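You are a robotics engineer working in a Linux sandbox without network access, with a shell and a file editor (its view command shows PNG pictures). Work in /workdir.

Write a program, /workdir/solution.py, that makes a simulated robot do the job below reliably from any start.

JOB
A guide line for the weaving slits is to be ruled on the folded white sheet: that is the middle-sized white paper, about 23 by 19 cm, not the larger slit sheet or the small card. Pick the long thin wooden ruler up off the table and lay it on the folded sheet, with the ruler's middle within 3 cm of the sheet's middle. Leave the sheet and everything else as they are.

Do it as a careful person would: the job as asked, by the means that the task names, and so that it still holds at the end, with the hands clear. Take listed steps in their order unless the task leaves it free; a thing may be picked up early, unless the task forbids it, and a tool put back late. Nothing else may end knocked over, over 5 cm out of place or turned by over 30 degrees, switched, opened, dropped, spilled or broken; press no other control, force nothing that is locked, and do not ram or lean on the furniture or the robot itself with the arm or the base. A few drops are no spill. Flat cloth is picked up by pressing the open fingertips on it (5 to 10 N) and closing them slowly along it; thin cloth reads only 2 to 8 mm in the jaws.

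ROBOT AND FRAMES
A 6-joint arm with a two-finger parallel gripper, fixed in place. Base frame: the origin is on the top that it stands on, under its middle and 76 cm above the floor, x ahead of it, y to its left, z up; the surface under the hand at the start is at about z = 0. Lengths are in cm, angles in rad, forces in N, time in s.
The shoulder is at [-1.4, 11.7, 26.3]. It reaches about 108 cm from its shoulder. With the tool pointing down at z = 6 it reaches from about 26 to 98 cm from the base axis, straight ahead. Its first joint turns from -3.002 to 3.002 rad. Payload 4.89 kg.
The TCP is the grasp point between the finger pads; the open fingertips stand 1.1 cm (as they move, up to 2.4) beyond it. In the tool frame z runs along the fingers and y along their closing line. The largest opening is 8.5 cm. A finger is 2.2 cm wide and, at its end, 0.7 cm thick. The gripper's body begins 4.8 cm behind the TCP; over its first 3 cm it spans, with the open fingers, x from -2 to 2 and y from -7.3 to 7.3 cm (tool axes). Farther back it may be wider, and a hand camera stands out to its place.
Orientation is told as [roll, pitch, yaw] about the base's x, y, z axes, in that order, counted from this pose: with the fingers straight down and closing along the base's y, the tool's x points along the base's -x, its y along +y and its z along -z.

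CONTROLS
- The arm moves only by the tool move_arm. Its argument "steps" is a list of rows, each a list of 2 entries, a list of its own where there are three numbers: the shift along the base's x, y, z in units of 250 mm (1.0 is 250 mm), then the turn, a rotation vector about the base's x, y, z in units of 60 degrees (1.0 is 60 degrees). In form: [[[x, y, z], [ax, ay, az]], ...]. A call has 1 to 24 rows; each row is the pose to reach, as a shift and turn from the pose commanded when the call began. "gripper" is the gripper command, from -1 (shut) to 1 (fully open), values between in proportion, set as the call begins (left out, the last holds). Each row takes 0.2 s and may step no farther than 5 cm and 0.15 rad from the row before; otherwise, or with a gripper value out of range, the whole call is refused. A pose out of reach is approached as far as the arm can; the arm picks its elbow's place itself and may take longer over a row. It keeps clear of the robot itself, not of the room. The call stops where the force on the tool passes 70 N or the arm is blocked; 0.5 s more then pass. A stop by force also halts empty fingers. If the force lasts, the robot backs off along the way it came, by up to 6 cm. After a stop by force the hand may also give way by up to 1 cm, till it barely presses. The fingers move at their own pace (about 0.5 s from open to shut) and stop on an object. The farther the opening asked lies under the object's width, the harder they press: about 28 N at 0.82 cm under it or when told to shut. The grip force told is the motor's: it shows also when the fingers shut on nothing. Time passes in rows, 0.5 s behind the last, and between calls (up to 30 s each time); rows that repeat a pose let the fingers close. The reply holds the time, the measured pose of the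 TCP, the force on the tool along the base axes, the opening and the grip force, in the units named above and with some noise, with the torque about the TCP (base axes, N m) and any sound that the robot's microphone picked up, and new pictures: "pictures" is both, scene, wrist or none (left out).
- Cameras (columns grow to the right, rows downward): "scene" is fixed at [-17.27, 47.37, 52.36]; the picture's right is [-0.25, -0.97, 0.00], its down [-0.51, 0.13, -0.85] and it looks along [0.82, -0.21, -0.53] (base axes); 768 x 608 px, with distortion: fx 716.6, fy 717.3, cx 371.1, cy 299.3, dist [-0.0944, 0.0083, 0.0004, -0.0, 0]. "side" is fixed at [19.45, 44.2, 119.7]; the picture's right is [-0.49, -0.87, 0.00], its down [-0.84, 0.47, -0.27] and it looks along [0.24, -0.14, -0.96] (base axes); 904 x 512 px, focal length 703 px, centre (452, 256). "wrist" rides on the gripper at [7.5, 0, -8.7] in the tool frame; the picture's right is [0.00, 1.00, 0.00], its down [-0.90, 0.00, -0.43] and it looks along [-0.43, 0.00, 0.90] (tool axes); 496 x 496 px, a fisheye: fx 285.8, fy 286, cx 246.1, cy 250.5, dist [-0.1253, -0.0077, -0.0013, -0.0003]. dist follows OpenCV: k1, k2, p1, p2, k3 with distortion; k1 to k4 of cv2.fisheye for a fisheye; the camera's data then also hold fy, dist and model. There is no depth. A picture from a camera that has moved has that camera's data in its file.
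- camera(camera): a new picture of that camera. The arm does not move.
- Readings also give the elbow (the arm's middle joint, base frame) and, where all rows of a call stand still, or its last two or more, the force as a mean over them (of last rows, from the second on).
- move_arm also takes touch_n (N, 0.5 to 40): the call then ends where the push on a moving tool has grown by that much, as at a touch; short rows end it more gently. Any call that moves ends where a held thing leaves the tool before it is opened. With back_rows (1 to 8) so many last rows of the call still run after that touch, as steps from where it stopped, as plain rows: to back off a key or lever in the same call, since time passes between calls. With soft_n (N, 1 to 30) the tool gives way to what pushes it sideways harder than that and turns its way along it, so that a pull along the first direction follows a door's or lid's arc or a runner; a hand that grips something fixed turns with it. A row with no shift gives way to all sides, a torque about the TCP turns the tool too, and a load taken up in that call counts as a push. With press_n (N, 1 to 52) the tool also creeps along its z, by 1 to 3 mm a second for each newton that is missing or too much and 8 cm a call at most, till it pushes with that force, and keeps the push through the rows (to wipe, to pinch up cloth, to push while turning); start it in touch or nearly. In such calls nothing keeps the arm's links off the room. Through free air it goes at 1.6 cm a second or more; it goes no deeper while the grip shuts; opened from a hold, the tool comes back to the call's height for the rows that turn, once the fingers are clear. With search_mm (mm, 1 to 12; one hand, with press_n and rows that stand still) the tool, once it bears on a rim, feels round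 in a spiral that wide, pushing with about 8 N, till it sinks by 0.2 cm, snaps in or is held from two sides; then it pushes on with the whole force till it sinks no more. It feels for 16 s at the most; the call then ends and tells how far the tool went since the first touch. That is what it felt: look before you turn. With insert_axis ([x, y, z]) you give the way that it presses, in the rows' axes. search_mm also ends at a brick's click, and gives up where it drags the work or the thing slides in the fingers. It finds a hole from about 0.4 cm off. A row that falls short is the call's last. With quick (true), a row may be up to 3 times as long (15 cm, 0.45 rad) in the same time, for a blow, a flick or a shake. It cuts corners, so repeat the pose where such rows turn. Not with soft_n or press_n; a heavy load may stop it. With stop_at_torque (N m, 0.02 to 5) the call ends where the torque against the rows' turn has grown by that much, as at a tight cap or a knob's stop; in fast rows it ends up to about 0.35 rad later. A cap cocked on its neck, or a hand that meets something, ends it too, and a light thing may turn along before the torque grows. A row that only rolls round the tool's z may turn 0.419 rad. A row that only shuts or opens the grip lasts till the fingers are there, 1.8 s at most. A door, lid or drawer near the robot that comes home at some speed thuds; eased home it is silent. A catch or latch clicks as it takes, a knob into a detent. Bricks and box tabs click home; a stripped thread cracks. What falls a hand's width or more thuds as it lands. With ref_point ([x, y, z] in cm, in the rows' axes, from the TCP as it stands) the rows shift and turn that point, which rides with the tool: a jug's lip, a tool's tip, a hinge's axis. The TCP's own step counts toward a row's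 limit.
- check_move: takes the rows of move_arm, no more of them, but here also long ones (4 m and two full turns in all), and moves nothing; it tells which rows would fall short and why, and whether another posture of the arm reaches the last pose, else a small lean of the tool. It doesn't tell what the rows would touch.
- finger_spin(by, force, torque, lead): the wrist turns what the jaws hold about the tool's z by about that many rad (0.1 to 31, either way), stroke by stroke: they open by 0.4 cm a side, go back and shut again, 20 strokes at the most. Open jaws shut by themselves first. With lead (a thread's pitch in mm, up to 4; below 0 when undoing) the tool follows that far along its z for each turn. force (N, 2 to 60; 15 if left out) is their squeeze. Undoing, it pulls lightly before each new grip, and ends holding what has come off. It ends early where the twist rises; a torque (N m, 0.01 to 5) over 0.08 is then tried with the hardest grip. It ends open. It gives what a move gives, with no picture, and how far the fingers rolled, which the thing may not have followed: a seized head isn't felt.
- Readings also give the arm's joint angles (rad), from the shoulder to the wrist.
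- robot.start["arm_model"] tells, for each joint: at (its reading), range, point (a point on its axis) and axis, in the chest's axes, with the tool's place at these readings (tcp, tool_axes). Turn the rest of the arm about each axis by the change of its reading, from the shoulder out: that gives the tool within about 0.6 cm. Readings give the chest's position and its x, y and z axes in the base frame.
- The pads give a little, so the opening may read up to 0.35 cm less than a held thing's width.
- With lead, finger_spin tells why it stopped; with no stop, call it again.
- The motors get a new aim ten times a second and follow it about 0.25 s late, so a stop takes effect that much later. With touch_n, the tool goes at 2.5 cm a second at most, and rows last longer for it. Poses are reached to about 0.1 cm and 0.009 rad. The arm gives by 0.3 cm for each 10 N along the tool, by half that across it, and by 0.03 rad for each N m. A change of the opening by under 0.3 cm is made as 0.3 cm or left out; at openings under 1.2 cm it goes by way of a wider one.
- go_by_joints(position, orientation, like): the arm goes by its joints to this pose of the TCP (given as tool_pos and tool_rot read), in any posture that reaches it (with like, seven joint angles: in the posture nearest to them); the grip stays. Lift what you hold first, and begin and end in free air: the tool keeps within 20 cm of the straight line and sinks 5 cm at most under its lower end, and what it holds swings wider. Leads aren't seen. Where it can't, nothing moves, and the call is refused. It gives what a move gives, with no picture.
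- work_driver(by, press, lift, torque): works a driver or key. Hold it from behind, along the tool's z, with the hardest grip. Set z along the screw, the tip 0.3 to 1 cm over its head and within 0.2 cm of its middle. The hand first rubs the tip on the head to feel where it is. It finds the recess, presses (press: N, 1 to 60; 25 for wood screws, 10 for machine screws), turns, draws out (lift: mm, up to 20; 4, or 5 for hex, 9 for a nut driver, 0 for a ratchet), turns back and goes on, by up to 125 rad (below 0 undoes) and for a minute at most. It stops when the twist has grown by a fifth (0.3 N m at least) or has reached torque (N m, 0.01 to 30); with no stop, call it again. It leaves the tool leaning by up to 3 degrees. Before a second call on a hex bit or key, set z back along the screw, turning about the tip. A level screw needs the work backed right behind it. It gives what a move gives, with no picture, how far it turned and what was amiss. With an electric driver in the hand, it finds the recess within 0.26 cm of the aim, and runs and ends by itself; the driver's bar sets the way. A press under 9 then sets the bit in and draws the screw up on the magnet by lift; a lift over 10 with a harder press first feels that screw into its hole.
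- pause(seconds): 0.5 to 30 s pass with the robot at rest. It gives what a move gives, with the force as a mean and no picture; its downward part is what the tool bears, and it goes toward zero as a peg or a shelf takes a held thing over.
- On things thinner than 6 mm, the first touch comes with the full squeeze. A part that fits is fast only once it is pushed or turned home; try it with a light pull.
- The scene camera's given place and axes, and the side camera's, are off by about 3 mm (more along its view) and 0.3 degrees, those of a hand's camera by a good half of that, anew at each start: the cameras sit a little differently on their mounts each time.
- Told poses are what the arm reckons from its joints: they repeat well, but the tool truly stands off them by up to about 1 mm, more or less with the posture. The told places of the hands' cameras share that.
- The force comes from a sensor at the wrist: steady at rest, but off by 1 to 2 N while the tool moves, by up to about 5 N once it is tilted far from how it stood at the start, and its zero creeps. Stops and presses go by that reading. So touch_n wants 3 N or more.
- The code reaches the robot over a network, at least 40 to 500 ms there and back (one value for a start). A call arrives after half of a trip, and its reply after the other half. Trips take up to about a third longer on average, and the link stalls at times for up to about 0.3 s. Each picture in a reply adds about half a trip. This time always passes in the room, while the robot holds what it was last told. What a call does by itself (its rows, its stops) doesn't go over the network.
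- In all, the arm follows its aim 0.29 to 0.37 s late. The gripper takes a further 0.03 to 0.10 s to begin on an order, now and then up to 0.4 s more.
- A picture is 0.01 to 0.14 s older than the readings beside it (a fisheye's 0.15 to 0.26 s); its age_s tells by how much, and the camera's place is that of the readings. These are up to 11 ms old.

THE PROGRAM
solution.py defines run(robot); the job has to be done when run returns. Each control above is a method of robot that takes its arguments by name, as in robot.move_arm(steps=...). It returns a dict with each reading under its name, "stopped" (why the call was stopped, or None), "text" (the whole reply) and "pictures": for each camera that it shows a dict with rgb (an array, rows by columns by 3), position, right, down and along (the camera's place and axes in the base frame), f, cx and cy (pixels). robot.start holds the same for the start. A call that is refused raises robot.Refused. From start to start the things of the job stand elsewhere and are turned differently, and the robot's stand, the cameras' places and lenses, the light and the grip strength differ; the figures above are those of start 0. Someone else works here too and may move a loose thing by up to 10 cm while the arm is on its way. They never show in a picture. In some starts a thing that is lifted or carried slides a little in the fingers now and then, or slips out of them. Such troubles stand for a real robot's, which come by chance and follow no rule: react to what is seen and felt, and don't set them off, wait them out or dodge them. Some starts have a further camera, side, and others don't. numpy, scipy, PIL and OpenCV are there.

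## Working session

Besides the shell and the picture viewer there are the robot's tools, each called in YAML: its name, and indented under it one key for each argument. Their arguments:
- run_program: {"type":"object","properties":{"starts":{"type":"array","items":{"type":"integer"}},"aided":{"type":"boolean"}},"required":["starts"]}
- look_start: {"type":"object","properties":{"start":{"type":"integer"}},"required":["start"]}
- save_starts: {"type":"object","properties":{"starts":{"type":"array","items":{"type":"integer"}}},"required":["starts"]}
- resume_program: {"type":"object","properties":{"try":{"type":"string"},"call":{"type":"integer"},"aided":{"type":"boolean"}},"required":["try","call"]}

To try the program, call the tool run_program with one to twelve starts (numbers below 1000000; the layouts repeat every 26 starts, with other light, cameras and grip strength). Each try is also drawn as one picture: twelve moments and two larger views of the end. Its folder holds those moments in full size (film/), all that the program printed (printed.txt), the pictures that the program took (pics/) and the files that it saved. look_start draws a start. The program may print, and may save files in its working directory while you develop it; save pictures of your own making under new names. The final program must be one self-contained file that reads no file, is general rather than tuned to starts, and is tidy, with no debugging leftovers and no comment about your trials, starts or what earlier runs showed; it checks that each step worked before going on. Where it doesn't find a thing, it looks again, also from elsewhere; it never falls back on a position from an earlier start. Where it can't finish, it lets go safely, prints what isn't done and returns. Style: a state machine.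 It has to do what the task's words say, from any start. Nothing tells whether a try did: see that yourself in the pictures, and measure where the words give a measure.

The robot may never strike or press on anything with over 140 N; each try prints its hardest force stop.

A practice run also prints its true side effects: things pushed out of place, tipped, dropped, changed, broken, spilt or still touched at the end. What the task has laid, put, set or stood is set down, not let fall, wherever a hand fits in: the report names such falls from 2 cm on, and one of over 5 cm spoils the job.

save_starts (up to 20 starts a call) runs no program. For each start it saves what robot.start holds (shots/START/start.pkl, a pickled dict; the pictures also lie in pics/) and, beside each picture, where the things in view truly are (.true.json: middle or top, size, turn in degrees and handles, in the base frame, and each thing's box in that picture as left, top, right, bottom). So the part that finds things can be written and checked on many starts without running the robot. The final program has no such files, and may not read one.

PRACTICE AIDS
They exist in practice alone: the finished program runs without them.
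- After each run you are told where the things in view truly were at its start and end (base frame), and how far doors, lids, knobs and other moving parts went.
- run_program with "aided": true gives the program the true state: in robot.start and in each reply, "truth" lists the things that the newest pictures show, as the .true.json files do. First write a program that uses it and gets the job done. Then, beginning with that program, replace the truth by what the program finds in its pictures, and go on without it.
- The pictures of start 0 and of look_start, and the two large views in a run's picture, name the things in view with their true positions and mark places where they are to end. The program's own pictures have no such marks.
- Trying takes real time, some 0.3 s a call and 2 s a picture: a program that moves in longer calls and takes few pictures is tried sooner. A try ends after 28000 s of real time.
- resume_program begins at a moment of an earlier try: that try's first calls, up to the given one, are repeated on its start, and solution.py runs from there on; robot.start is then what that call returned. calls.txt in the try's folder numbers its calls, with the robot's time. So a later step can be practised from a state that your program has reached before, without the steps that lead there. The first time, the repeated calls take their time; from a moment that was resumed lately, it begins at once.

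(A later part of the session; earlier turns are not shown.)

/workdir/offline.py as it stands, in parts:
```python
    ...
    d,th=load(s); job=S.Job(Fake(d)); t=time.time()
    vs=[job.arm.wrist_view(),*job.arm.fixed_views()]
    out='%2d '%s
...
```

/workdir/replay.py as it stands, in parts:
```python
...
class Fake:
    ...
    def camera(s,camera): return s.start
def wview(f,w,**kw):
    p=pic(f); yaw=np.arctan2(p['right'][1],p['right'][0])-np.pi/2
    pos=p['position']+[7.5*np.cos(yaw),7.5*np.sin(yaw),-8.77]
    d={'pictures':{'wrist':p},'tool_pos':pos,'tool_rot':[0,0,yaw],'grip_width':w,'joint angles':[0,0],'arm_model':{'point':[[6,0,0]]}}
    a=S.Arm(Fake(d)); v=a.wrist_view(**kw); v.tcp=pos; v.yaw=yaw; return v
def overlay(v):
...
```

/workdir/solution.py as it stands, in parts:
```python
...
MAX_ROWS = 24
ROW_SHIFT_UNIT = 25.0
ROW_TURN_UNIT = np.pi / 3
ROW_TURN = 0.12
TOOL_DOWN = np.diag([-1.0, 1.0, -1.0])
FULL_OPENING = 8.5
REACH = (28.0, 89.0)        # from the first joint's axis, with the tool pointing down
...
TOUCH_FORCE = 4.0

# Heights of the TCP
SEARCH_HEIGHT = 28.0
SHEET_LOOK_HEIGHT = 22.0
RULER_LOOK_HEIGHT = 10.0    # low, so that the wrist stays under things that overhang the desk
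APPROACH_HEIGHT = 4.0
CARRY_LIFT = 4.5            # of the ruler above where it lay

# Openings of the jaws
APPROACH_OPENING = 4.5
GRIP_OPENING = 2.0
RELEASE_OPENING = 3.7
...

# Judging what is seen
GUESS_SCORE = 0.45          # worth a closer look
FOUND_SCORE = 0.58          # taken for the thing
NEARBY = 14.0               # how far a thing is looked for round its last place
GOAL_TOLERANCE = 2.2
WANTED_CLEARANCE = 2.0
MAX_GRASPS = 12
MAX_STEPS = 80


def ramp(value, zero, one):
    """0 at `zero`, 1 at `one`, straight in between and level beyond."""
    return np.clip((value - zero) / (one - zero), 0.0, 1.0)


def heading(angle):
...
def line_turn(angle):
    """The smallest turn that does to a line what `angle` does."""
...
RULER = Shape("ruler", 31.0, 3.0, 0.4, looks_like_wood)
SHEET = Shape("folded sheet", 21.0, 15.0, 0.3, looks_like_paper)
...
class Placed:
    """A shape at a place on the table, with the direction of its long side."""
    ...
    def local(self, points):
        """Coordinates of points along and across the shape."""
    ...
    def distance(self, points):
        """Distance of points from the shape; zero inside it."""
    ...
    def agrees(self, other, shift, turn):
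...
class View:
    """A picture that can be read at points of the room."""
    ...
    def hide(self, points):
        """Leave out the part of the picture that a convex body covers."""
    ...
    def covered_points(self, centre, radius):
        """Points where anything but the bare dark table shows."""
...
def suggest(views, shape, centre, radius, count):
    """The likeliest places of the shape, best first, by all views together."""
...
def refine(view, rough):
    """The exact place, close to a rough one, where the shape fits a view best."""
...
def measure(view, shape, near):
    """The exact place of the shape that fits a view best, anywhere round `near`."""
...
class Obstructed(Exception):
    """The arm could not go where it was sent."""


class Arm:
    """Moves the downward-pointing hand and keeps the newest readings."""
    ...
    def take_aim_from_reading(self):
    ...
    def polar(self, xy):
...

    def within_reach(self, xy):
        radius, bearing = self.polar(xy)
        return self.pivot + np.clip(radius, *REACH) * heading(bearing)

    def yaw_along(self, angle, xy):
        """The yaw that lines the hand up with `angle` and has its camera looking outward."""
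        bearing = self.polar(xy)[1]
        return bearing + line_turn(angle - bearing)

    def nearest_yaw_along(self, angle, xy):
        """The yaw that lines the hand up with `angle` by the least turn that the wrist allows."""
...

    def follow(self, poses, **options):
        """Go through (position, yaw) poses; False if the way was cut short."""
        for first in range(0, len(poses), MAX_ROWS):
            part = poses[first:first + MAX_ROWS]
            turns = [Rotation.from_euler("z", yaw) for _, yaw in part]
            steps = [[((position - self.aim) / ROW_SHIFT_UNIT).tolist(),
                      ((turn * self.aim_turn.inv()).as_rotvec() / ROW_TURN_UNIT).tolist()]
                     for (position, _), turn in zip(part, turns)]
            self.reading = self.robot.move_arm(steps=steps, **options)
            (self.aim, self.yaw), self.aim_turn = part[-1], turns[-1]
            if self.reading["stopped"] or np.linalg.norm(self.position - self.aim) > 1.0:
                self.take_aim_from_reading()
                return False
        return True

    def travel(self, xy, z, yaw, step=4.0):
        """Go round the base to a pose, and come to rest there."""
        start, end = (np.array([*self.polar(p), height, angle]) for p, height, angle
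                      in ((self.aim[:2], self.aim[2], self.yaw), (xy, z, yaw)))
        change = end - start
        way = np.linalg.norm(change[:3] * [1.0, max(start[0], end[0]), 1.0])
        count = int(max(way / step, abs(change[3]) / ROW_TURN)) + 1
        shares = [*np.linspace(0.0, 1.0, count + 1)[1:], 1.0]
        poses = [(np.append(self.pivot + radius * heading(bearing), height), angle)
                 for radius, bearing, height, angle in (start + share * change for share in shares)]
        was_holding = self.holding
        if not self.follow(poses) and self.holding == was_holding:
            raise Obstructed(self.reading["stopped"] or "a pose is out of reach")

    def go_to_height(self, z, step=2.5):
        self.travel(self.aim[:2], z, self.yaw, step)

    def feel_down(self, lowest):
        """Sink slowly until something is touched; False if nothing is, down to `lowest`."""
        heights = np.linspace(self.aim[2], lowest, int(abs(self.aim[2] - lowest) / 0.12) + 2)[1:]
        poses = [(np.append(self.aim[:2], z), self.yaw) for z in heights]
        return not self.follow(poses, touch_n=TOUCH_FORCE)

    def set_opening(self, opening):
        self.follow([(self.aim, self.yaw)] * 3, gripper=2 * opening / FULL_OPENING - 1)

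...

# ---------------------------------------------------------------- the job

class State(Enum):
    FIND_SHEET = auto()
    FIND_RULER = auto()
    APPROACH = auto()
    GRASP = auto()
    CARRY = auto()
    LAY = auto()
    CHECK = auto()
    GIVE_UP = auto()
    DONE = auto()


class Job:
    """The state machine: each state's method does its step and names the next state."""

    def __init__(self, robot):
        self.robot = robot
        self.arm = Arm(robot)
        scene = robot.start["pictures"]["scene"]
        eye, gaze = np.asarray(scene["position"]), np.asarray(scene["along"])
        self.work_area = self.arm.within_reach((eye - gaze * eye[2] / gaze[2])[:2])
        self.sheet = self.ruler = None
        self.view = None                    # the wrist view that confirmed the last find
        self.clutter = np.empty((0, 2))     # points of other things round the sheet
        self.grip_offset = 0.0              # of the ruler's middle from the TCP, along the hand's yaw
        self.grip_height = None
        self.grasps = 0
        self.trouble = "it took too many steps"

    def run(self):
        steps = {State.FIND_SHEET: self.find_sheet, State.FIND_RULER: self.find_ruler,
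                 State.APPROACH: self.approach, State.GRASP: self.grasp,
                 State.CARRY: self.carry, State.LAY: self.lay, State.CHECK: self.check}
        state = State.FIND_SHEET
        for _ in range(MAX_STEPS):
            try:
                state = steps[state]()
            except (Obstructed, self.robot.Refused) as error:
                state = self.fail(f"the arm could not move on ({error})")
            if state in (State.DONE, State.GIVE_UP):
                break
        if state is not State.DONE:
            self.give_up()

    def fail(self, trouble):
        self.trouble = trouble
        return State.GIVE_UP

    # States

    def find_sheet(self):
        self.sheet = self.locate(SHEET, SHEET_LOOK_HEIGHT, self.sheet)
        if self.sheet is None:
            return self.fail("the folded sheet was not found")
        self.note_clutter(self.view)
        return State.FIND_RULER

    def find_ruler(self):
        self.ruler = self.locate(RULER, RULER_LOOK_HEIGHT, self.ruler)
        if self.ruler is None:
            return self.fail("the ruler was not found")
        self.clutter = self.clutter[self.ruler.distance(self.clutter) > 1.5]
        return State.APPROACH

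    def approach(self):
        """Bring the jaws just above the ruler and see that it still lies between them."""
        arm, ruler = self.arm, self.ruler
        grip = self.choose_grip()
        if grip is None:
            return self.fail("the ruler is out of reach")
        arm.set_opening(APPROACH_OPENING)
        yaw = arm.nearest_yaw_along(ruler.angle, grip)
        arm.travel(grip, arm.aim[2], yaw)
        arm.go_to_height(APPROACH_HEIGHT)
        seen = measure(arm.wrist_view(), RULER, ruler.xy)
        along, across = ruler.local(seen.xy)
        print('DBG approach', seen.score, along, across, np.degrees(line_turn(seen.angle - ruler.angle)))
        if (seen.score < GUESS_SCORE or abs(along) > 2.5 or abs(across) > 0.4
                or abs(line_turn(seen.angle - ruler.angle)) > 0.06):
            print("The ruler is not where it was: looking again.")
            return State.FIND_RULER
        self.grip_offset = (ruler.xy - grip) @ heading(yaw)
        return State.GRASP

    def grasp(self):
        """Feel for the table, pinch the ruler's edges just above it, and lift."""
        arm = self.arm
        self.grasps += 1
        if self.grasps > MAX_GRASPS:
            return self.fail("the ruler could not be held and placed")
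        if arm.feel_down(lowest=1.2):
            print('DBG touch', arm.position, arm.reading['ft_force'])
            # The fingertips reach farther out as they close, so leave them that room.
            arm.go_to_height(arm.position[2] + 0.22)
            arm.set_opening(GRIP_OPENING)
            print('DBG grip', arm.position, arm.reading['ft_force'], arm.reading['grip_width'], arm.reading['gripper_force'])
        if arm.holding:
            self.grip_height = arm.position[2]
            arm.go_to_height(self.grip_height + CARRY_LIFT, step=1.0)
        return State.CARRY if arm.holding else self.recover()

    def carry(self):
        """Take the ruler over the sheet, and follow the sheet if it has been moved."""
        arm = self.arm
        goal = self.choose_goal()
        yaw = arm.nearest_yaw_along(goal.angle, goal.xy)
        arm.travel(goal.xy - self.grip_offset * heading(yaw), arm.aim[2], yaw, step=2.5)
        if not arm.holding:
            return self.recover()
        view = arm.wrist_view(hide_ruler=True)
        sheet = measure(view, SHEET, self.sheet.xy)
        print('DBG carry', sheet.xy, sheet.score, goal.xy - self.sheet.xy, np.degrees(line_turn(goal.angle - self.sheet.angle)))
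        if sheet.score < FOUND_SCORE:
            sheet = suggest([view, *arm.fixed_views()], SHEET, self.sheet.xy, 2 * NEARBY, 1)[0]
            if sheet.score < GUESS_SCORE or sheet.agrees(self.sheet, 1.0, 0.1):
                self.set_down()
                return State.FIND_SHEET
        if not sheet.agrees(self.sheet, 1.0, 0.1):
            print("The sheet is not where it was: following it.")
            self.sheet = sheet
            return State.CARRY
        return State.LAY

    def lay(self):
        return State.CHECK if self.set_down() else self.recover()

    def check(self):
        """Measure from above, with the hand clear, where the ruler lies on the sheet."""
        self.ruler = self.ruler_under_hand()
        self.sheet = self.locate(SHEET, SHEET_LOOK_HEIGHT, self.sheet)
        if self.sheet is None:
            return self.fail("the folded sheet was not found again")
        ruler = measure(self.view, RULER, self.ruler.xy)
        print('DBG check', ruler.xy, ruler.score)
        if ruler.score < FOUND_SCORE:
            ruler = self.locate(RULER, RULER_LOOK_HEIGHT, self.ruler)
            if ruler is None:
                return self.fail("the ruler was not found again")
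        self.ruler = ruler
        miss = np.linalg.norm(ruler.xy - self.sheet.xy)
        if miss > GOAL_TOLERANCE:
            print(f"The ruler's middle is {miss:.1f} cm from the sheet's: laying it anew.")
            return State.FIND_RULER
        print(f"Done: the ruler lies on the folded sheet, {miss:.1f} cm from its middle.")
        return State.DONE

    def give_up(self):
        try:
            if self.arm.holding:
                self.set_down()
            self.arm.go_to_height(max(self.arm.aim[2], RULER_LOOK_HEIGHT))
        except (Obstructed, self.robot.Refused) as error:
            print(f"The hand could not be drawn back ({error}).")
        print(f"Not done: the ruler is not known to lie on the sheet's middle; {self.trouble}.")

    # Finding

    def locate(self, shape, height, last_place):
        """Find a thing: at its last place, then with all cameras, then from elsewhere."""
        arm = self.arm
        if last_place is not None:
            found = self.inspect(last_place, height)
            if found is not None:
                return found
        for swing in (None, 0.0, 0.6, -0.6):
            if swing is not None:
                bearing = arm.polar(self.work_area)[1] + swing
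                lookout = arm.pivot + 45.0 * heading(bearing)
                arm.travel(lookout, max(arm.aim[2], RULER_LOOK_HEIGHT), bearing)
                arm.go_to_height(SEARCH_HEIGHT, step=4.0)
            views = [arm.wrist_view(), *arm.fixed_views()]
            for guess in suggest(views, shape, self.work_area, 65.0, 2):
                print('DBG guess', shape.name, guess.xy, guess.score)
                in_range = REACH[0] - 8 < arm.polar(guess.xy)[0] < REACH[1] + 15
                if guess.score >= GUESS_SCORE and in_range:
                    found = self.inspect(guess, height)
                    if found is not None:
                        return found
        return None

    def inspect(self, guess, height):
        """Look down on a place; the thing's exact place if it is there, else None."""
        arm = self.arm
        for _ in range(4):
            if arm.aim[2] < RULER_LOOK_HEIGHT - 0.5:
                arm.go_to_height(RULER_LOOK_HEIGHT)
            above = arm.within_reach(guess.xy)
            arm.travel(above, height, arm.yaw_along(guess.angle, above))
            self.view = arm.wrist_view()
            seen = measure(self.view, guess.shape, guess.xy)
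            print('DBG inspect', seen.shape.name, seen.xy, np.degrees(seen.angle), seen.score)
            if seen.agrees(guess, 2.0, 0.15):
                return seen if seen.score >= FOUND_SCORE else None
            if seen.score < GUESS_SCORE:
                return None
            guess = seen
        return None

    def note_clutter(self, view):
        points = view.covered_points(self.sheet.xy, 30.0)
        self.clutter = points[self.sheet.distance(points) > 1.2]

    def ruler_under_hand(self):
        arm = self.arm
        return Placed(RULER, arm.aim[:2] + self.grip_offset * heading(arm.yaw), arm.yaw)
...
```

View /workdir/pics/a.png

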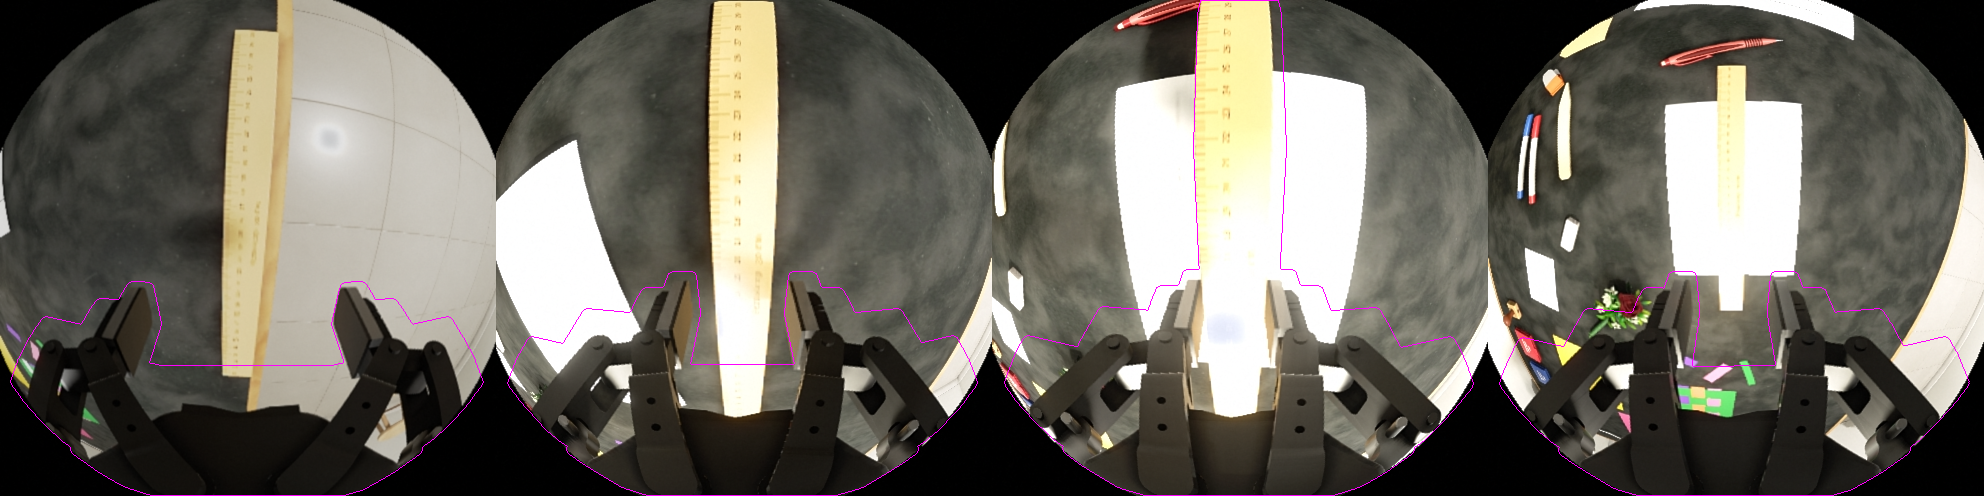

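```bash
cd /workdir; python3 - <<'E'
s=open('solution.py').read()
def rep(a,b):
    global s
    assert s.count(a)==1,(s.count(a),a)
    s=s.replace(a,b)
def between(a,b,new):
    global s
    i=s.index(a); j=s.index(b,i) if b else len(s); s=s[:i]+new+s[j:]

between("# Heights of the TCP","# Openings",'''# Heights of the TCP
SEARCH_HEIGHT = 28.0
HIGH_LOOK = 22.0
LOW_LOOK = 10.0             # keeps the wrist under things that overhang the desk
APPROACH_HEIGHT = 4.0
CARRY_LIFT = 4.5            # of the ruler above where it lay

''')
between("# Judging what is seen","def ramp",'''# Judging what is seen
GUESS_SCORE = 0.43          # worth a closer look
FOUND_SCORE = 0.58          # taken for the thing, in a close look
SURE_SCORE = 0.8            # taken for the thing, from afar
NEARBY = 14.0               # how far a thing is looked for round its last place
SEARCH_RADIUS = 65.0
GOAL_TOLERANCE = 2.2
WANTED_CLEARANCE = 2.0
MAX_GRASPS = 12
MAX_STEPS = 80


''')
rep('''    """The arm could not go where it was sent."""''','''    """The arm was stopped by something in its way."""''')
between("    def within_reach(self","    def yaw_along",'''    def within_reach(self, xy, back=0.0):
        """The reachable point nearest to `xy`, or to the point so far `back` toward the base."""
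        radius, bearing = self.polar(xy)
        return self.pivot + np.clip(radius - back, *REACH) * heading(bearing)

''')
between("    def follow(self","# ---------------------------------------------------------------- the job",'''    def follow(self, poses, **options):
        """Go through (position, yaw) poses; False if the way was cut short."""
        for first in range(0, len(poses), MAX_ROWS):
            part = poses[first:first + MAX_ROWS]
            turns = [Rotation.from_euler("z", yaw) for _, yaw in part]
            steps = [[((position - self.aim) / ROW_SHIFT_UNIT).tolist(),
                      ((turn * self.aim_turn.inv()).as_rotvec() / ROW_TURN_UNIT).tolist()]
                     for (position, _), turn in zip(part, turns)]
            self.reading = self.robot.move_arm(steps=steps, **options)
            (self.aim, self.yaw), self.aim_turn = part[-1], turns[-1]
            if self.reading["stopped"] or np.linalg.norm(self.position - self.aim) > 1.0:
                self.take_aim_from_reading()
                return False
        return True

    def way_to(self, xy, z, yaw, step):
        """Poses that lead round the base to a pose; the last is repeated to come to rest."""
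        start, end = (np.array([*self.polar(place), height, angle]) for place, height, angle
                      in ((self.aim[:2], self.aim[2], self.yaw), (xy, z, yaw)))
        change = end - start
        length = np.linalg.norm(change[:3] * [1.0, max(start[0], end[0]), 1.0])
        count = int(max(length / step, abs(change[3]) / ROW_TURN)) + 1
        shares = [*np.linspace(0.0, 1.0, count + 1)[1:], 1.0]
        return [(np.append(self.pivot + radius * heading(bearing), height), angle)
                for radius, bearing, height, angle in (start + share * change for share in shares)]

    def travel(self, xy, z, yaw, step=4.0):
        """Go to a pose; False if it is out of reach or the ruler is lost on the way."""
        was_holding = self.holding
        for _ in range(2):
            arrived = self.follow(self.way_to(xy, z, yaw, step))
            stop = self.reading["stopped"]
            if stop and "left the tool" not in stop:
                raise Obstructed(stop)
            if was_holding and not self.holding:
                return False
            if arrived:
                return True
        return False

    def go_to_height(self, z, step=2.5):
        return self.travel(self.aim[:2], z, self.yaw, step)

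    def feel_down(self, lowest):
        """Sink slowly until something is touched; False if nothing is, down to `lowest`."""
        heights = np.linspace(self.aim[2], lowest, int(abs(self.aim[2] - lowest) / 0.12) + 2)[1:]
        poses = [(np.append(self.aim[:2], z), self.yaw) for z in heights]
        return not self.follow(poses, touch_n=TOUCH_FORCE)

    def set_opening(self, opening):
        self.follow([(self.aim, self.yaw)] * 3, gripper=2 * opening / FULL_OPENING - 1)

    def look(self, camera="wrist"):
        return self.view_of(camera, self.robot.camera(camera=camera)["pictures"][camera])

    def look_with_all(self):
        return [self.look(camera) for camera in self.cameras]

    def view_of(self, camera, picture):
        """A present picture as a view; the wrist's leaves out the hand and what it holds."""
        view = View(picture)
        if camera == "wrist":
            axes = Rotation.from_euler("xyz", self.reading["tool_rot"]).as_matrix() @ TOOL_DOWN
            for box in self.hand_boxes():
                points = np.array(list(product(*(np.linspace(*span, 7) for span in box))))
                view.hide(self.position + points @ axes.T)
        return view

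    def hand_boxes(self):
        """The (x, y, z) spans, in the tool frame, of the palm, the fingers and a held ruler."""
        half = self.reading["grip_width"] / 2
        tip = 2.45 - 1.35 * (2 * half / FULL_OPENING) ** 2
        boxes = [((-2.0, 1.4), (-1.6, 1.6), (-8.0, -4.9))]
        for side in (1, -1):
            boxes += [((-1.1, 1.1), (side * half, side * (half + 0.9)), (tip - 4.0, tip)),
                      ((-1.5, 1.5), (side * (half + 0.5), side * (half + 1.6)), (tip - 5.0, tip - 2.0)),
                      ((-2.0, 2.0), (side * half, side * (half + 3.2)), (-7.0, tip - 4.3)),
                      ((-2.0, 2.0), (side * 1.2, side * 7.3), (-7.0, -4.4))]
        if self.holding:
            boxes.append(((-20.0, 20.0), (-1.6, 1.6), (tip - 0.4, tip)))
        return boxes


''')
between("class Job:",None,'''class Job:
    """The state machine: each state's method does its step and names the next state."""

    def __init__(self, robot):
        self.robot = robot
        self.arm = Arm(robot)
        pictures = robot.start["pictures"]
        self.first_views = [self.arm.view_of(*item) for item in pictures.items()]
        eye, gaze = (np.asarray(pictures["scene"][key]) for key in ("position", "along"))
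        self.work_area = self.arm.within_reach((eye - gaze * eye[2] / gaze[2])[:2])
        self.sheet = self.ruler = None      # where they were last seen
        self.view = None                    # the newest close look
        self.clutter = np.empty((0, 2))     # points of other things round the sheet
        self.grip_offset = 0.0              # of the ruler's middle from the TCP, along the hand's yaw
        self.grip_height = None
        self.grasps = 0
        self.trouble = "it took too many steps"

    def run(self):
        steps = {State.FIND_SHEET: self.find_sheet, State.FIND_RULER: self.find_ruler,
                 State.APPROACH: self.approach, State.GRASP: self.grasp,
                 State.CARRY: self.carry, State.LAY: self.lay,
                 State.RECOVER: self.recover, State.CHECK: self.check}
        state = State.FIND_SHEET
        for _ in range(MAX_STEPS):
            try:
                state = steps[state]()
            except (Obstructed, self.robot.Refused) as error:
                state = self.fail(f"the arm could not move on ({error})")
            if state in (State.DONE, State.GIVE_UP):
                break
        if state is not State.DONE:
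            self.give_up()

    def fail(self, trouble):
        self.trouble = trouble
        return State.GIVE_UP

    # States

    def find_sheet(self):
        if not self.locate_sheet():
            return self.fail("the folded sheet was not found")
        return State.FIND_RULER

    def find_ruler(self):
        self.ruler = self.locate(RULER, LOW_LOOK, self.ruler)
        if self.ruler is None:
            return self.fail("the ruler was not found")
        return State.APPROACH

    def approach(self):
        """Bring the jaws just above the ruler and see that it still lies between them."""
        arm, ruler = self.arm, self.ruler
        self.clutter = self.clutter[ruler.distance(self.clutter) > 1.5]
        grip = self.choose_grip()
        if grip is None:
            return self.fail("the ruler is out of reach")
        yaw = arm.nearest_yaw_along(ruler.angle, grip)
        arm.set_opening(APPROACH_OPENING)
        if not (arm.travel(grip, LOW_LOOK, yaw) and arm.go_to_height(APPROACH_HEIGHT)):
            return self.fail("the ruler is out of reach")
        view = arm.look()
        here, anywhere = refine(view, ruler), measure(view, RULER, ruler.xy)
        print('DBG approach %.2f %.2f' % (here.score, anywhere.score), np.round(ruler.local(here.xy), 2), np.round(ruler.local(grip), 1))
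        lined_up = abs(ruler.local(here.xy)[1]) < 0.4 and here.agrees(ruler, 2.0, 0.05)
        if not lined_up or here.score < max(0.3, 0.88 * anywhere.score):
            print("The ruler is not where it was: looking again.")
            return State.FIND_RULER
        self.grip_offset = (ruler.xy - grip) @ heading(yaw)
        return State.GRASP

    def grasp(self):
        """Feel for the table, pinch the ruler's edges just above it, and lift."""
        arm = self.arm
        self.grasps += 1
        if self.grasps > MAX_GRASPS:
            return self.fail("the ruler could not be held and placed")
        if not arm.feel_down(lowest=1.2):
            return State.RECOVER
        print('DBG touch', arm.position, arm.reading['ft_force'])
        # The fingertips reach farther out as they close, so leave them that room.
        arm.go_to_height(arm.position[2] + 0.22)
        arm.set_opening(GRIP_OPENING)
        print('DBG grip', arm.position, arm.reading['ft_force'], arm.reading['grip_width'], arm.reading['gripper_force'])
        if not arm.holding:
            return State.RECOVER
        self.grip_height = arm.position[2]
        arm.go_to_height(self.grip_height + CARRY_LIFT, step=1.0)
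        return State.CARRY if arm.holding else State.RECOVER

    def carry(self):
        """Take the ruler over the sheet, and follow the sheet if it has been moved."""
        arm = self.arm
        goal = self.choose_goal()
        yaw = arm.nearest_yaw_along(goal.angle, goal.xy)
        arrived = arm.travel(goal.xy - self.grip_offset * heading(yaw), arm.aim[2], yaw, step=2.5)
        if not arm.holding:
            return State.RECOVER
        if not arrived:
            return self.fail("the sheet is out of reach")
        seen = measure(arm.look(), SHEET, self.sheet.xy)
        print('DBG carry %.2f' % seen.score, np.round(seen.xy, 1), np.round(goal.xy - self.sheet.xy, 1), round(np.degrees(line_turn(goal.angle - self.sheet.angle))))
        if seen.score >= GUESS_SCORE and seen.agrees(self.sheet, 1.0, 0.1):
            return State.LAY
        seen = suggest(arm.look_with_all(), SHEET, self.sheet.xy, NEARBY, 1)[0]
        if seen.score < GUESS_SCORE or seen.agrees(self.sheet, 1.0, 0.1):
            return State.LAY
        print("The sheet is not where it was: following it.")
        self.sheet = seen
        return State.CARRY

    def lay(self):
        return State.CHECK if self.set_down() else State.RECOVER

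    def recover(self):
        """Start over after the jaws have missed or lost the ruler."""
        print("The ruler is not in the jaws: looking for it again.")
        self.ruler = self.ruler_under_hand()
        self.arm.go_to_height(self.arm.aim[2] + 0.2)
        self.arm.set_opening(APPROACH_OPENING)
        return State.FIND_RULER

    def check(self):
        """Measure from above, with the hand clear, where the ruler lies on the sheet."""
        laid = self.ruler_under_hand()
        if not self.locate_sheet():
            return self.fail("the folded sheet was not found again")
        self.ruler = measure(self.view, RULER, laid.xy)
        print('DBG check %.2f' % self.ruler.score, np.round(self.ruler.xy, 1))
        if not self.convincing(self.ruler):
            self.ruler = self.locate(RULER, LOW_LOOK, laid)
            if self.ruler is None:
                return self.fail("the ruler was not found again")
        miss = np.linalg.norm(self.ruler.xy - self.sheet.xy)
        if miss > GOAL_TOLERANCE:
            print(f"The ruler's middle is {miss:.1f} cm from the sheet's: laying it anew.")
            return State.FIND_RULER
        print(f"Done: the ruler lies on the folded sheet, {miss:.1f} cm from its middle.")
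        return State.DONE

    def give_up(self):
        try:
            if self.arm.holding:
                self.set_down()
            self.arm.go_to_height(max(self.arm.aim[2], LOW_LOOK))
        except (Obstructed, self.robot.Refused) as error:
            print(f"The hand could not be drawn back ({error}).")
        print(f"Not done: the ruler is not known to lie on the sheet's middle; {self.trouble}.")

    # Finding

    def locate_sheet(self):
        """Find the sheet and note what else lies round it."""
        self.sheet = self.locate(SHEET, HIGH_LOOK, self.sheet)
        if self.sheet is None:
            return False
        points = self.view.covered_points(self.sheet.xy, 30.0)
        self.clutter = points[self.sheet.distance(points) > 1.2]
        return True

    def locate(self, shape, height, last_place):
        """A thing's place as measured from `height` straight above it, or None."""
        for guess in self.guesses(shape, height, last_place):
            for _ in range(4):
                seen = self.look_at(guess, height)
                if seen.agrees(guess, 2.0, 0.15):
                    if self.convincing(seen):
                        return seen
                    break
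                if seen.score < GUESS_SCORE:
                    break
                guess = seen
        return None

    def guesses(self, shape, height, last_place):
        """Places worth a close look: the last known one, then what all cameras suggest."""
        if last_place is not None:
            yield last_place
        for views in self.overviews():
            for guess in suggest(views, shape, self.work_area, SEARCH_RADIUS, 2):
                print('DBG guess %s %.2f' % (shape.name, guess.score), np.round(guess.xy, 1))
                radius = self.arm.polar(guess.xy)[0]
                if guess.score < GUESS_SCORE or not REACH[0] - 8 < radius < REACH[1] + 12:
                    continue
                if height < HIGH_LOOK and guess.score < SURE_SCORE:
                    # A doubtful place may be among tall things: see it from afar first.
                    guess = self.look_at(guess, HIGH_LOOK, back=12.0)
                    if not self.convincing(guess):
                        continue
                yield guess

    def overviews(self):
        """Views of all cameras: with the arm where it is, then with the arm elsewhere."""
        arm = self.arm
        if self.grasps == 0:
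            yield self.first_views
        yield arm.look_with_all()
        for swing in (0.0, 0.6, -0.6):
            bearing = arm.polar(self.work_area)[1] + swing
            arm.travel(arm.pivot + 45.0 * heading(bearing), SEARCH_HEIGHT, bearing)
            yield arm.look_with_all()

    def look_at(self, guess, height, back=0.0):
        """Look down on a place and measure what is most like the thing there."""
        arm = self.arm
        if arm.aim[2] < LOW_LOOK - 0.5:
            arm.go_to_height(LOW_LOOK)
        above = arm.within_reach(guess.xy, back)
        arm.travel(above, height, arm.yaw_along(guess.angle, above))
        self.view = arm.look()
        seen = measure(self.view, guess.shape, guess.xy)
        print('DBG look %s z%d %.2f' % (seen.shape.name, height, seen.score), np.round(seen.xy, 1), round(np.degrees(seen.angle), 1))
        return seen

    def convincing(self, seen):
        """Whether a close look shows the thing; on white paper the ruler stands out less."""
        on_paper = seen.shape is RULER and self.sheet.distance(seen.xy) < 1.5
        return seen.score >= (GUESS_SCORE if on_paper else FOUND_SCORE)

    def ruler_under_hand(self):
        arm = self.arm
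        return Placed(RULER, arm.aim[:2] + self.grip_offset * heading(arm.yaw), arm.yaw)

    # Planning

    def choose_grip(self):
        """The reachable point nearest the ruler's middle with free table for both fingers."""
        ruler = self.ruler
        along, across = ruler.local(self.view.covered_points(ruler.xy, RULER.length / 2))
        beside = along[np.abs(np.abs(across) - 2.7) < 0.7]
        choices = []
        for offset in np.arange(-10.0, 10.1, 0.5):
            point = ruler.xy + offset * heading(ruler.angle)
            if np.allclose(self.arm.within_reach(point), point):
                crowding = np.count_nonzero(np.abs(beside - offset) < 1.6)
                choices.append((abs(offset) + 6.0 * ramp(crowding, 0, 10), point))
        return min(choices, key=lambda choice: choice[0])[1] if choices else None

    def choose_goal(self):
        """Where to lay the ruler: along the sheet's middle, but clear of other things."""
        sheet = self.sheet
        clutter = self.clutter[sheet.distance(self.clutter) > 0.5]
        choices = []
        for turn, shift in product(np.radians(np.arange(-90, 90, 5)), (0.0, 0.4, -0.4, 0.8, -0.8)):
            angle = sheet.angle + turn
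            goal = Placed(RULER, sheet.xy + shift * heading(angle), angle)
            clearance = goal.distance(clutter).min(initial=WANTED_CLEARANCE)
            cost = 2.0 * abs(turn) + 0.4 * abs(shift) + (WANTED_CLEARANCE - clearance) ** 2
            choices.append((cost, goal))
        return min(choices, key=lambda choice: choice[0])[1]

    # Handling

    def set_down(self):
        """Lower the ruler until it rests, let go and rise; False if it fell before."""
        arm = self.arm
        if not arm.go_to_height(self.grip_height + 1.0, step=1.0):
            return False
        arm.feel_down(lowest=self.grip_height - 0.7)
        print('DBG down', arm.position, arm.reading['ft_force'], arm.reading['grip_width'], (arm.reading['stopped'] or '')[:50])
        # Ease off first, or the opening fingers would drag the paper.
        arm.go_to_height(arm.position[2] + 0.2)
        arm.set_opening(RELEASE_OPENING)
        arm.go_to_height(arm.aim[2] + 2.0, step=0.7)
        return True


def run(robot):
    Job(robot).run()
''')
rep("    LAY = auto()\n","    LAY = auto()\n    RECOVER = auto()\n")
open('solution.py','w').write(s)
E
sed -i "s/'grip_width':w,/'grip_width':w,'gripper_force':20 if kw else 0,/; s/v=a.wrist_view(\*\*kw)/v=a.look()/" replay.py
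sed -i "s/vs=\[job.arm.wrist_view(),\*job.arm.fixed_views()\]/vs=job.first_views/" offline.py
python3 offline2.py
```

```text
004_start4 12 z 9.9 [-0.26 -0.21] 0.0 0.76 | refine [-0.26 -0.21] 0.0 0.76
004_start11 15 z 4.0 [-0.64  0.  ] -0.5 0.50 | refine [-0.64  0.  ] -0.5 0.50
004_start11 19 z 10.0 [-0.07  0.02] -0.5 0.56 | refine [-0.07  0.02] -0.5 0.56
004_start11 21 z 10.0 [0. 0.] 0.0 0.62 | refine [0. 0.] 0.0 0.62
004_start15 11 z 10.0 [ 0.  -0.2] 0.0 0.80 | refine [ 0.  -0.2] 0.0 0.80
004_start15 16 z 4.0 [-3.95 -0.2 ] 0.0 0.53 | refine [-0.6 -0.2] -0.0 0.53
004_start6 11 z 10.0 [ 0.2 -0.2] 0.0 0.92 | refine [ 0.2 -0.2] 0.0 0.92
004_start6 16 z 4.0 [-3.38 -0.15] -0.0 0.55 | refine [ 0.35 -0.2 ] -0.5 0.56
004_start6 34 z 22.0 [ 0.26 -0.25] -0.5 0.62 | refine [ 0.26 -0.25] -0.5 0.62
003_start0 47 z 16.9 [-0.03 -0.14] -0.5 0.63 | refine [-0.03 -0.14] -0.5 0.63
Placed(shape=Shape(name='folded sheet', length=21.0, width=15.0, height=0.3, colour=<function looks_like_paper at 0x7f1fa025c040>), xy=array([26.4 , 53.75]), angle=np.float64(1.7715091907742446), score=np.float64(0.5527755618095398))
```

run_program:
  starts: [4,11,15]

```text
start 4: the program ran to its end; ended at 73 s after 40 calls; force stops 0; side effects: none; picture: runs/009_start4/film.png
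truly, at the start (base frame, cm): wooden ruler middle [37.3, 50.6, 0.2], turned -135.0 degrees; folded white sheet middle [56.7, 19.4, 0.2], its own corners [[68.5, 23.7, 0.0], [56.9, 6.4, 0.0], [56.7, 6.4, 0.1], [68.2, 24.0, 0.1]], 52% lying open; green paper offcut middle [71.4, 45.3, 0.1], its own corners [[72.1, 48.7, 0.1], [69.7, 42.2, 0.2], [70.8, 41.8, 0.2], [73.2, 48.3, 0.1]], 100% lying open; red mechanical pencil middle [47.2, 4.2, 0.4], turned 69.0 degrees
truly, at the end (base frame, cm): wooden ruler middle [57.1, 19.7, 0.3], turned -125.0 degrees; folded white sheet middle [56.7, 19.4, 0.1], its own corners [[68.5, 23.7, 0.0], [56.9, 6.4, 0.0], [56.7, 6.4, 0.2], [68.3, 23.9, 0.2]], 52% lying open; red mechanical pencil middle [47.2, 4.2, 0.4], turned 69.0 degrees; pencil button middle [53.7, 1.5, 0.6], slid to -0.0 (shut 0.0, open 0.2); artificial rose posy middle [81.0, 23.6, 2.1], turned -135.0 degrees; eraser middle [77.4, 10.3, 0.6], turned -155.0 degrees; bone folder middle [68.7, -1.9, 0.3], turned -123.0 degrees; purple paper offcut middle [78.3, 36.6, 0.1], its own corners [[76.5, 38.2, 0.1], [78.4, 34.2, 0.2], [80.0, 34.9, 0.2], [78.1, 39.0, 0.1]], 100% lying open; red felt pen middle [76.0, -2.9, 0.6], turned -136.0 degrees; pen cap middle [72.6, -7.0, 0.6], turned -137.0 degrees; green paper offcut middle [71.4, 45.3, 0.1], its own corners [[72.1, 48.7, 0.1], [69.7, 42.2, 0.2], [70.8, 41.8, 0.2], [73.2, 48.3, 0.1]], 100% lying open; pink paper offcut middle [75.7, 42.4, 0.1], its own corners [[78.1, 44.1, 0.1], [72.8, 42.6, 0.1], [73.2, 40.8, 0.1], [78.6, 42.2, 0.1]], 100% lying open; orange clamp grip middle [66.5, -10.8, 0.9], turned to -0.0 degrees (shut 0.0, open 32.0); orange paper clamp middle [66.5, -11.4, 0.6], turned 175.0 degrees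; blue felt pen middle [77.7, -5.4, 0.6], turned -141.0 degrees; pen cap middle [73.9, -9.2, 0.6], turned -142.0 degrees
truly, parts that move: pencil button slides from 0 (shut) to 2 (open) mm: -0 at the start, -0 to -0 on the way, -0 at the end; orange clamp grip turns from 0 (shut) to 32 (open) degrees: -0 at the start, -0 to -0 on the way, -0 at the end
DBG guess folded sheet 0.85 [56.8 19.4]
DBG look folded sheet z22 0.83 [56.5 18.9] 55.5
DBG guess ruler 0.74 [36.8 50.9]
DBG look ruler z22 0.75 [37.3 50.1] 44.5
DBG look ruler z10 0.75 [37.2 50.3] 45.0
DBG approach 0.55 0.55 [0.16 0.07] [0. 0.]
DBG touch [37.25 50.24  2.16] [0.0, 0.4, 0.9]
DBG grip [37.3  50.3   2.37] [-0.3, 0.3, 1.8] 3.0 27.3
The ruler is not in the jaws: looking for it again.
DBG look ruler z10 0.88 [44.8 43. ] 47.5
DBG look ruler z10 0.92 [44.8 43. ] 47.5
DBG approach 0.60 0.60 [0.18 0.1 ] [0. 0.]
DBG touch [44.81 43.04  2.13] [0.4, 0.4, 1.0]
DBG grip [44.8  43.04  2.35] [-0.1, 0.0, 0.4] 3.0 27.2
DBG carry 0.58 [56.4 19. ] [0.5 0.7] 0
DBG down [57.01 19.55  2.45] [0.0, 0.2, 1.3] 3.0 stopped in row 11: the force on the tool changed b
DBG look folded sheet z22 0.62 [56.5 18.8] 55.8
DBG check 0.69 [57.2 19.4]
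Done: the ruler lies on the folded sheet, 0.9 cm from its middle.

start 11: the program ran to its end; ended at 60 s after 43 calls; force stops 0; side effects: none; picture: runs/009_start11/film.png
truly, at the start (base frame, cm): wooden ruler middle [46.7, -36.8, 0.2], turned 135.0 degrees; folded white sheet middle [30.0, -67.3, 0.2], its own corners [[34.3, -79.1, 0.0], [17.0, -67.5, 0.0], [17.0, -67.3, 0.1], [34.6, -78.8, 0.1]], 52% lying open; red mechanical pencil middle [14.8, -57.8, 0.4], turned -21.0 degrees; slit weaving sheet middle [1.8, -44.2, 0.1], its own corners [[19.7, -41.6, 0.0], [5.3, -26.4, 0.0], [-16.2, -46.8, 0.0], [-1.8, -62.0, 0.0]], 100% lying open; pencil button middle [12.1, -64.3, 0.6], slid to -0.0 (shut 0.0, open 0.2); middle table drawer middle [44.5, -54.5, -10.0], slid to 0.0 (shut 0.0, open 32.0)
truly, at the end (base frame, cm): wooden ruler middle [30.1, -67.4, 0.3], turned 145.0 degrees; folded white sheet middle [30.0, -67.3, 0.1], its own corners [[34.3, -79.1, 0.0], [17.0, -67.5, 0.0], [17.0, -67.3, 0.2], [34.5, -78.9, 0.2]], 52% lying open; red mechanical pencil middle [14.8, -57.8, 0.4], turned -21.0 degrees; pencil button middle [12.1, -64.3, 0.6], slid to -0.0 (shut 0.0, open 0.2); artificial rose posy middle [34.2, -91.6, 2.1], turned 135.0 degrees; eraser middle [20.9, -88.0, 0.6], turned 115.0 degrees; bone folder middle [8.7, -79.3, 0.3], turned 147.0 degrees; purple paper offcut middle [47.2, -88.9, 0.1], its own corners [[48.8, -87.1, 0.1], [44.7, -89.0, 0.2], [45.5, -90.6, 0.2], [49.6, -88.7, 0.1]], 100% lying open; red felt pen middle [7.7, -86.6, 0.6], turned 134.0 degrees; pen cap middle [3.6, -83.2, 0.6], turned 133.0 degrees; green paper offcut middle [55.9, -82.0, 0.1], its own corners [[59.3, -82.7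, 0.1], [52.8, -80.3, 0.2], [52.4, -81.4, 0.2], [58.9, -83.8, 0.1]], 100% lying open; pink paper offcut middle [53.0, -86.3, 0.1], its own corners [[54.6, -88.7, 0.1], [53.2, -83.4, 0.1], [51.4, -83.9, 0.1], [52.8, -89.2, 0.1]], 100% lying open; middle table drawer middle [44.5, -54.5, -10.0], slid to 0.0 (shut 0.0, open 32.0); orange clamp grip middle [-0.2, -77.1, 0.9], turned to -0.0 degrees (shut 0.0, open 32.0); orange paper clamp middle [-0.8, -77.1, 0.6], turned 85.0 degrees; blue felt pen middle [5.1, -88.3, 0.6], turned 129.0 degrees
truly, parts that move: pencil button slides from 0 (shut) to 2 (open) mm: -0 at the start, -0 to -0 on the way, -0 at the end; middle table drawer slides from 0 (shut) to 320 (open) mm: 0 at the start, 0 to 0 on the way, 0 at the end; orange clamp grip turns from 0 (shut) to 32 (open) degrees: -0 at the start, -0 to -0 on the way, -0 at the end; right table drawer slides from 0 (shut) to 320 (open) mm: 0 at the start, 0 to 0 on the way, 0 at the end
DBG guess folded sheet 0.83 [ 30.4 -67.4]
DBG look folded sheet z22 0.62 [ 29.8 -67.2] 145.5
DBG guess ruler 0.87 [ 47.4 -36.9]
DBG look ruler z10 0.53 [ 46.8 -37. ] 135.0
DBG guess ruler 0.51 [30.4  6.1]
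DBG look ruler z22 0.23 [22. -4.] 131.6
DBG guess ruler 0.86 [ 47.4 -36.9]
DBG look ruler z10 0.80 [ 46.8 -36.9] 135.0
DBG approach 0.40 0.61 [0.28 1.13] [0. 0.]
The ruler is not where it was: looking again.
DBG look ruler z10 0.62 [ 50.8 -43.2] 135.0
DBG look ruler z10 0.63 [ 51.  -43.3] 135.0
DBG approach 0.55 0.57 [ 0.64 -0.  ] [0. 0.]
DBG touch [ 50.98 -43.29   2.16] [-0.3, 0.1, 0.7]
DBG grip [ 50.99 -43.28   2.37] [-0.2, 0.2, 0.0] 3.0 32.3
DBG carry 0.58 [ 29.7 -66.9] [ 0.3 -0.2] 0
DBG down [ 30.18 -67.45   2.47] [-0.1, -0.2, 0.9] 3.0 stopped in row 11: the force on the tool changed b
DBG look folded sheet z22 0.56 [ 29.8 -67.1] 146.0
DBG guess folded sheet 0.63 [ 29.4 -67.4]
DBG look folded sheet z22 0.60 [ 29.7 -67.2] 145.5
DBG check 0.61 [ 30.  -67.5]
Done: the ruler lies on the folded sheet, 0.5 cm from its middle.

start 15: the program ran to its end; ended at 53 s after 33 calls; force stops 0; side effects: none; picture: runs/009_start15/film.png
truly, at the start (base frame, cm): wooden ruler middle [14.6, 47.1, 0.2], turned -90.0 degrees; folded white sheet middle [26.4, 53.8, 0.2], its own corners [[31.7, 65.1, 0.0], [35.7, 44.7, 0.0], [35.6, 44.6, 0.1], [31.3, 65.2, 0.1]], 52% lying open; pencil button middle [37.0, 39.0, 0.6], slid to -0.0 (shut 0.0, open 0.2); red mechanical pencil middle [30.4, 36.3, 0.4], turned 114.0 degrees; glue stick cap middle [51.0, 24.0, 7.6], turned -90.0 degrees; teal glue stick middle [51.0, 24.0, 3.6], turned -90.0 degrees; gift tag middle [52.5, 31.5, 0.1], its own corners [[47.6, 33.4, 0.0], [48.6, 28.0, 0.0], [55.6, 29.2, 0.0], [54.7, 34.7, 0.0]], 100% lying open; orange clamp grip middle [54.7, 39.4, 0.9], turned to -0.0 degrees (shut 0.0, open 32.0); bone folder middle [50.0, 47.2, 0.3], turned -78.0 degrees; teal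 glue stick knob middle [51.0, 24.0, 0.7], turned to -0.0 degrees (shut 0.0, open 540.0); orange paper clamp middle [55.1, 38.9, 0.6], turned -140.0 degrees; slit weaving sheet middle [30.0, 17.5, 0.1], its own corners [[15.5, 28.4, 0.0], [14.9, 7.4, 0.0], [44.5, 6.6, 0.0], [45.1, 27.6, 0.0]], 100% lying open; pen cap middle [56.2, 46.4, 0.6], turned -92.0 degrees; pen cap middle [58.7, 45.7, 0.6], turned -97.0 degrees; red felt pen middle [55.8, 51.6, 0.6], turned -91.0 degrees; blue felt pen middle [58.8, 51.0, 0.6], turned -96.0 degrees
truly, at the end (base frame, cm): wooden ruler middle [26.5, 53.9, 0.3], turned -79.0 degrees; folded white sheet middle [26.5, 53.8, 0.1], its own corners [[31.9, 65.1, 0.0], [35.7, 44.7, 0.0], [35.6, 44.5, 0.2], [31.5, 65.1, 0.2]], 52% lying open; pencil button middle [37.0, 39.0, 0.6], slid to -0.0 (shut 0.0, open 0.2); red mechanical pencil middle [30.4, 36.3, 0.4], turned 114.0 degrees; artificial rose posy middle [40.6, 74.0, 2.1], turned -90.0 degrees; eraser middle [47.5, 62.0, 0.6], turned -110.0 degrees; bone folder middle [50.0, 47.2, 0.3], turned -78.0 degrees; purple paper offcut middle [29.5, 81.2, 0.1], its own corners [[27.1, 81.1, 0.1], [31.3, 79.6, 0.2], [31.9, 81.3, 0.2], [27.7, 82.8, 0.1]], 100% lying open; red felt pen middle [55.8, 51.6, 0.6], turned -91.0 degrees; pink paper offcut middle [23.5, 83.5, 0.1], its own corners [[24.1, 86.3, 0.1], [21.3, 81.6, 0.1], [23.0, 80.6, 0.1], [25.7, 85.4, 0.1]], 100% lying open; green paper offcut middle [18.5, 82.5, 0.1], its own corners [[16.5, 85.4, 0.1], [19.5, 79.1, 0.2], [20.6, 79.6, 0.2], [17.6, 85.9, 0.1]], 100% lying open; pen cap middle [56.2, 46.4, 0.6], turned -92.0 degrees; orange clamp grip middle [54.7, 39.4, 0.9], turned to -0.0 degrees (shut 0.0, open 32.0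); blue felt pen middle [58.8, 51.0, 0.6], turned -96.0 degrees; orange paper clamp middle [55.1, 38.9, 0.6], turned -140.0 degrees; pen cap middle [58.7, 45.7, 0.6], turned -97.0 degrees
truly, parts that move: pencil button slides from 0 (shut) to 2 (open) mm: -0 at the start, -0 to -0 on the way, -0 at the end; orange clamp grip turns from 0 (shut) to 32 (open) degrees: -0 at the start, -0 to -0 on the way, -0 at the end; teal glue stick knob turns from 0 (shut) to 540 (open) degrees: -0 at the start, -0 to -0 on the way, -0 at the end
DBG guess folded sheet 0.73 [26.  53.5]
DBG look folded sheet z22 0.69 [26.6 53.5] 101.0
DBG guess ruler 0.94 [14.5 47.5]
DBG look ruler z10 0.83 [14.8 47.1] 90.0
DBG approach 0.53 0.53 [-0.6  0. ] [0. 0.]
DBG touch [14.75 47.08  2.18] [-0.3, 0.0, 1.4]
DBG grip [14.74 47.07  2.45] [-0.5, 0.9, 1.8] 3.0 32.0
DBG carry 0.58 [26.5 53.3] [-0.1  0.4] 0
DBG down [26.56 53.88  2.5 ] [-0.8, 0.9, 1.8] 3.0 stopped in row 12: the force on the tool changed b
DBG look folded sheet z22 0.57 [26.7 53.4] 100.5
DBG guess folded sheet 0.60 [26.  53.5]
DBG look folded sheet z22 0.55 [26.7 53.5] 100.0
DBG guess folded sheet 0.42 [22. 18.]
DBG guess folded sheet 0.65 [27. 54.]
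DBG look folded sheet z22 0.60 [26.7 53.5] 100.5
DBG check 0.60 [26.8 53.9]
Done: the ruler lies on the folded sheet, 0.4 cm from its middle.
```

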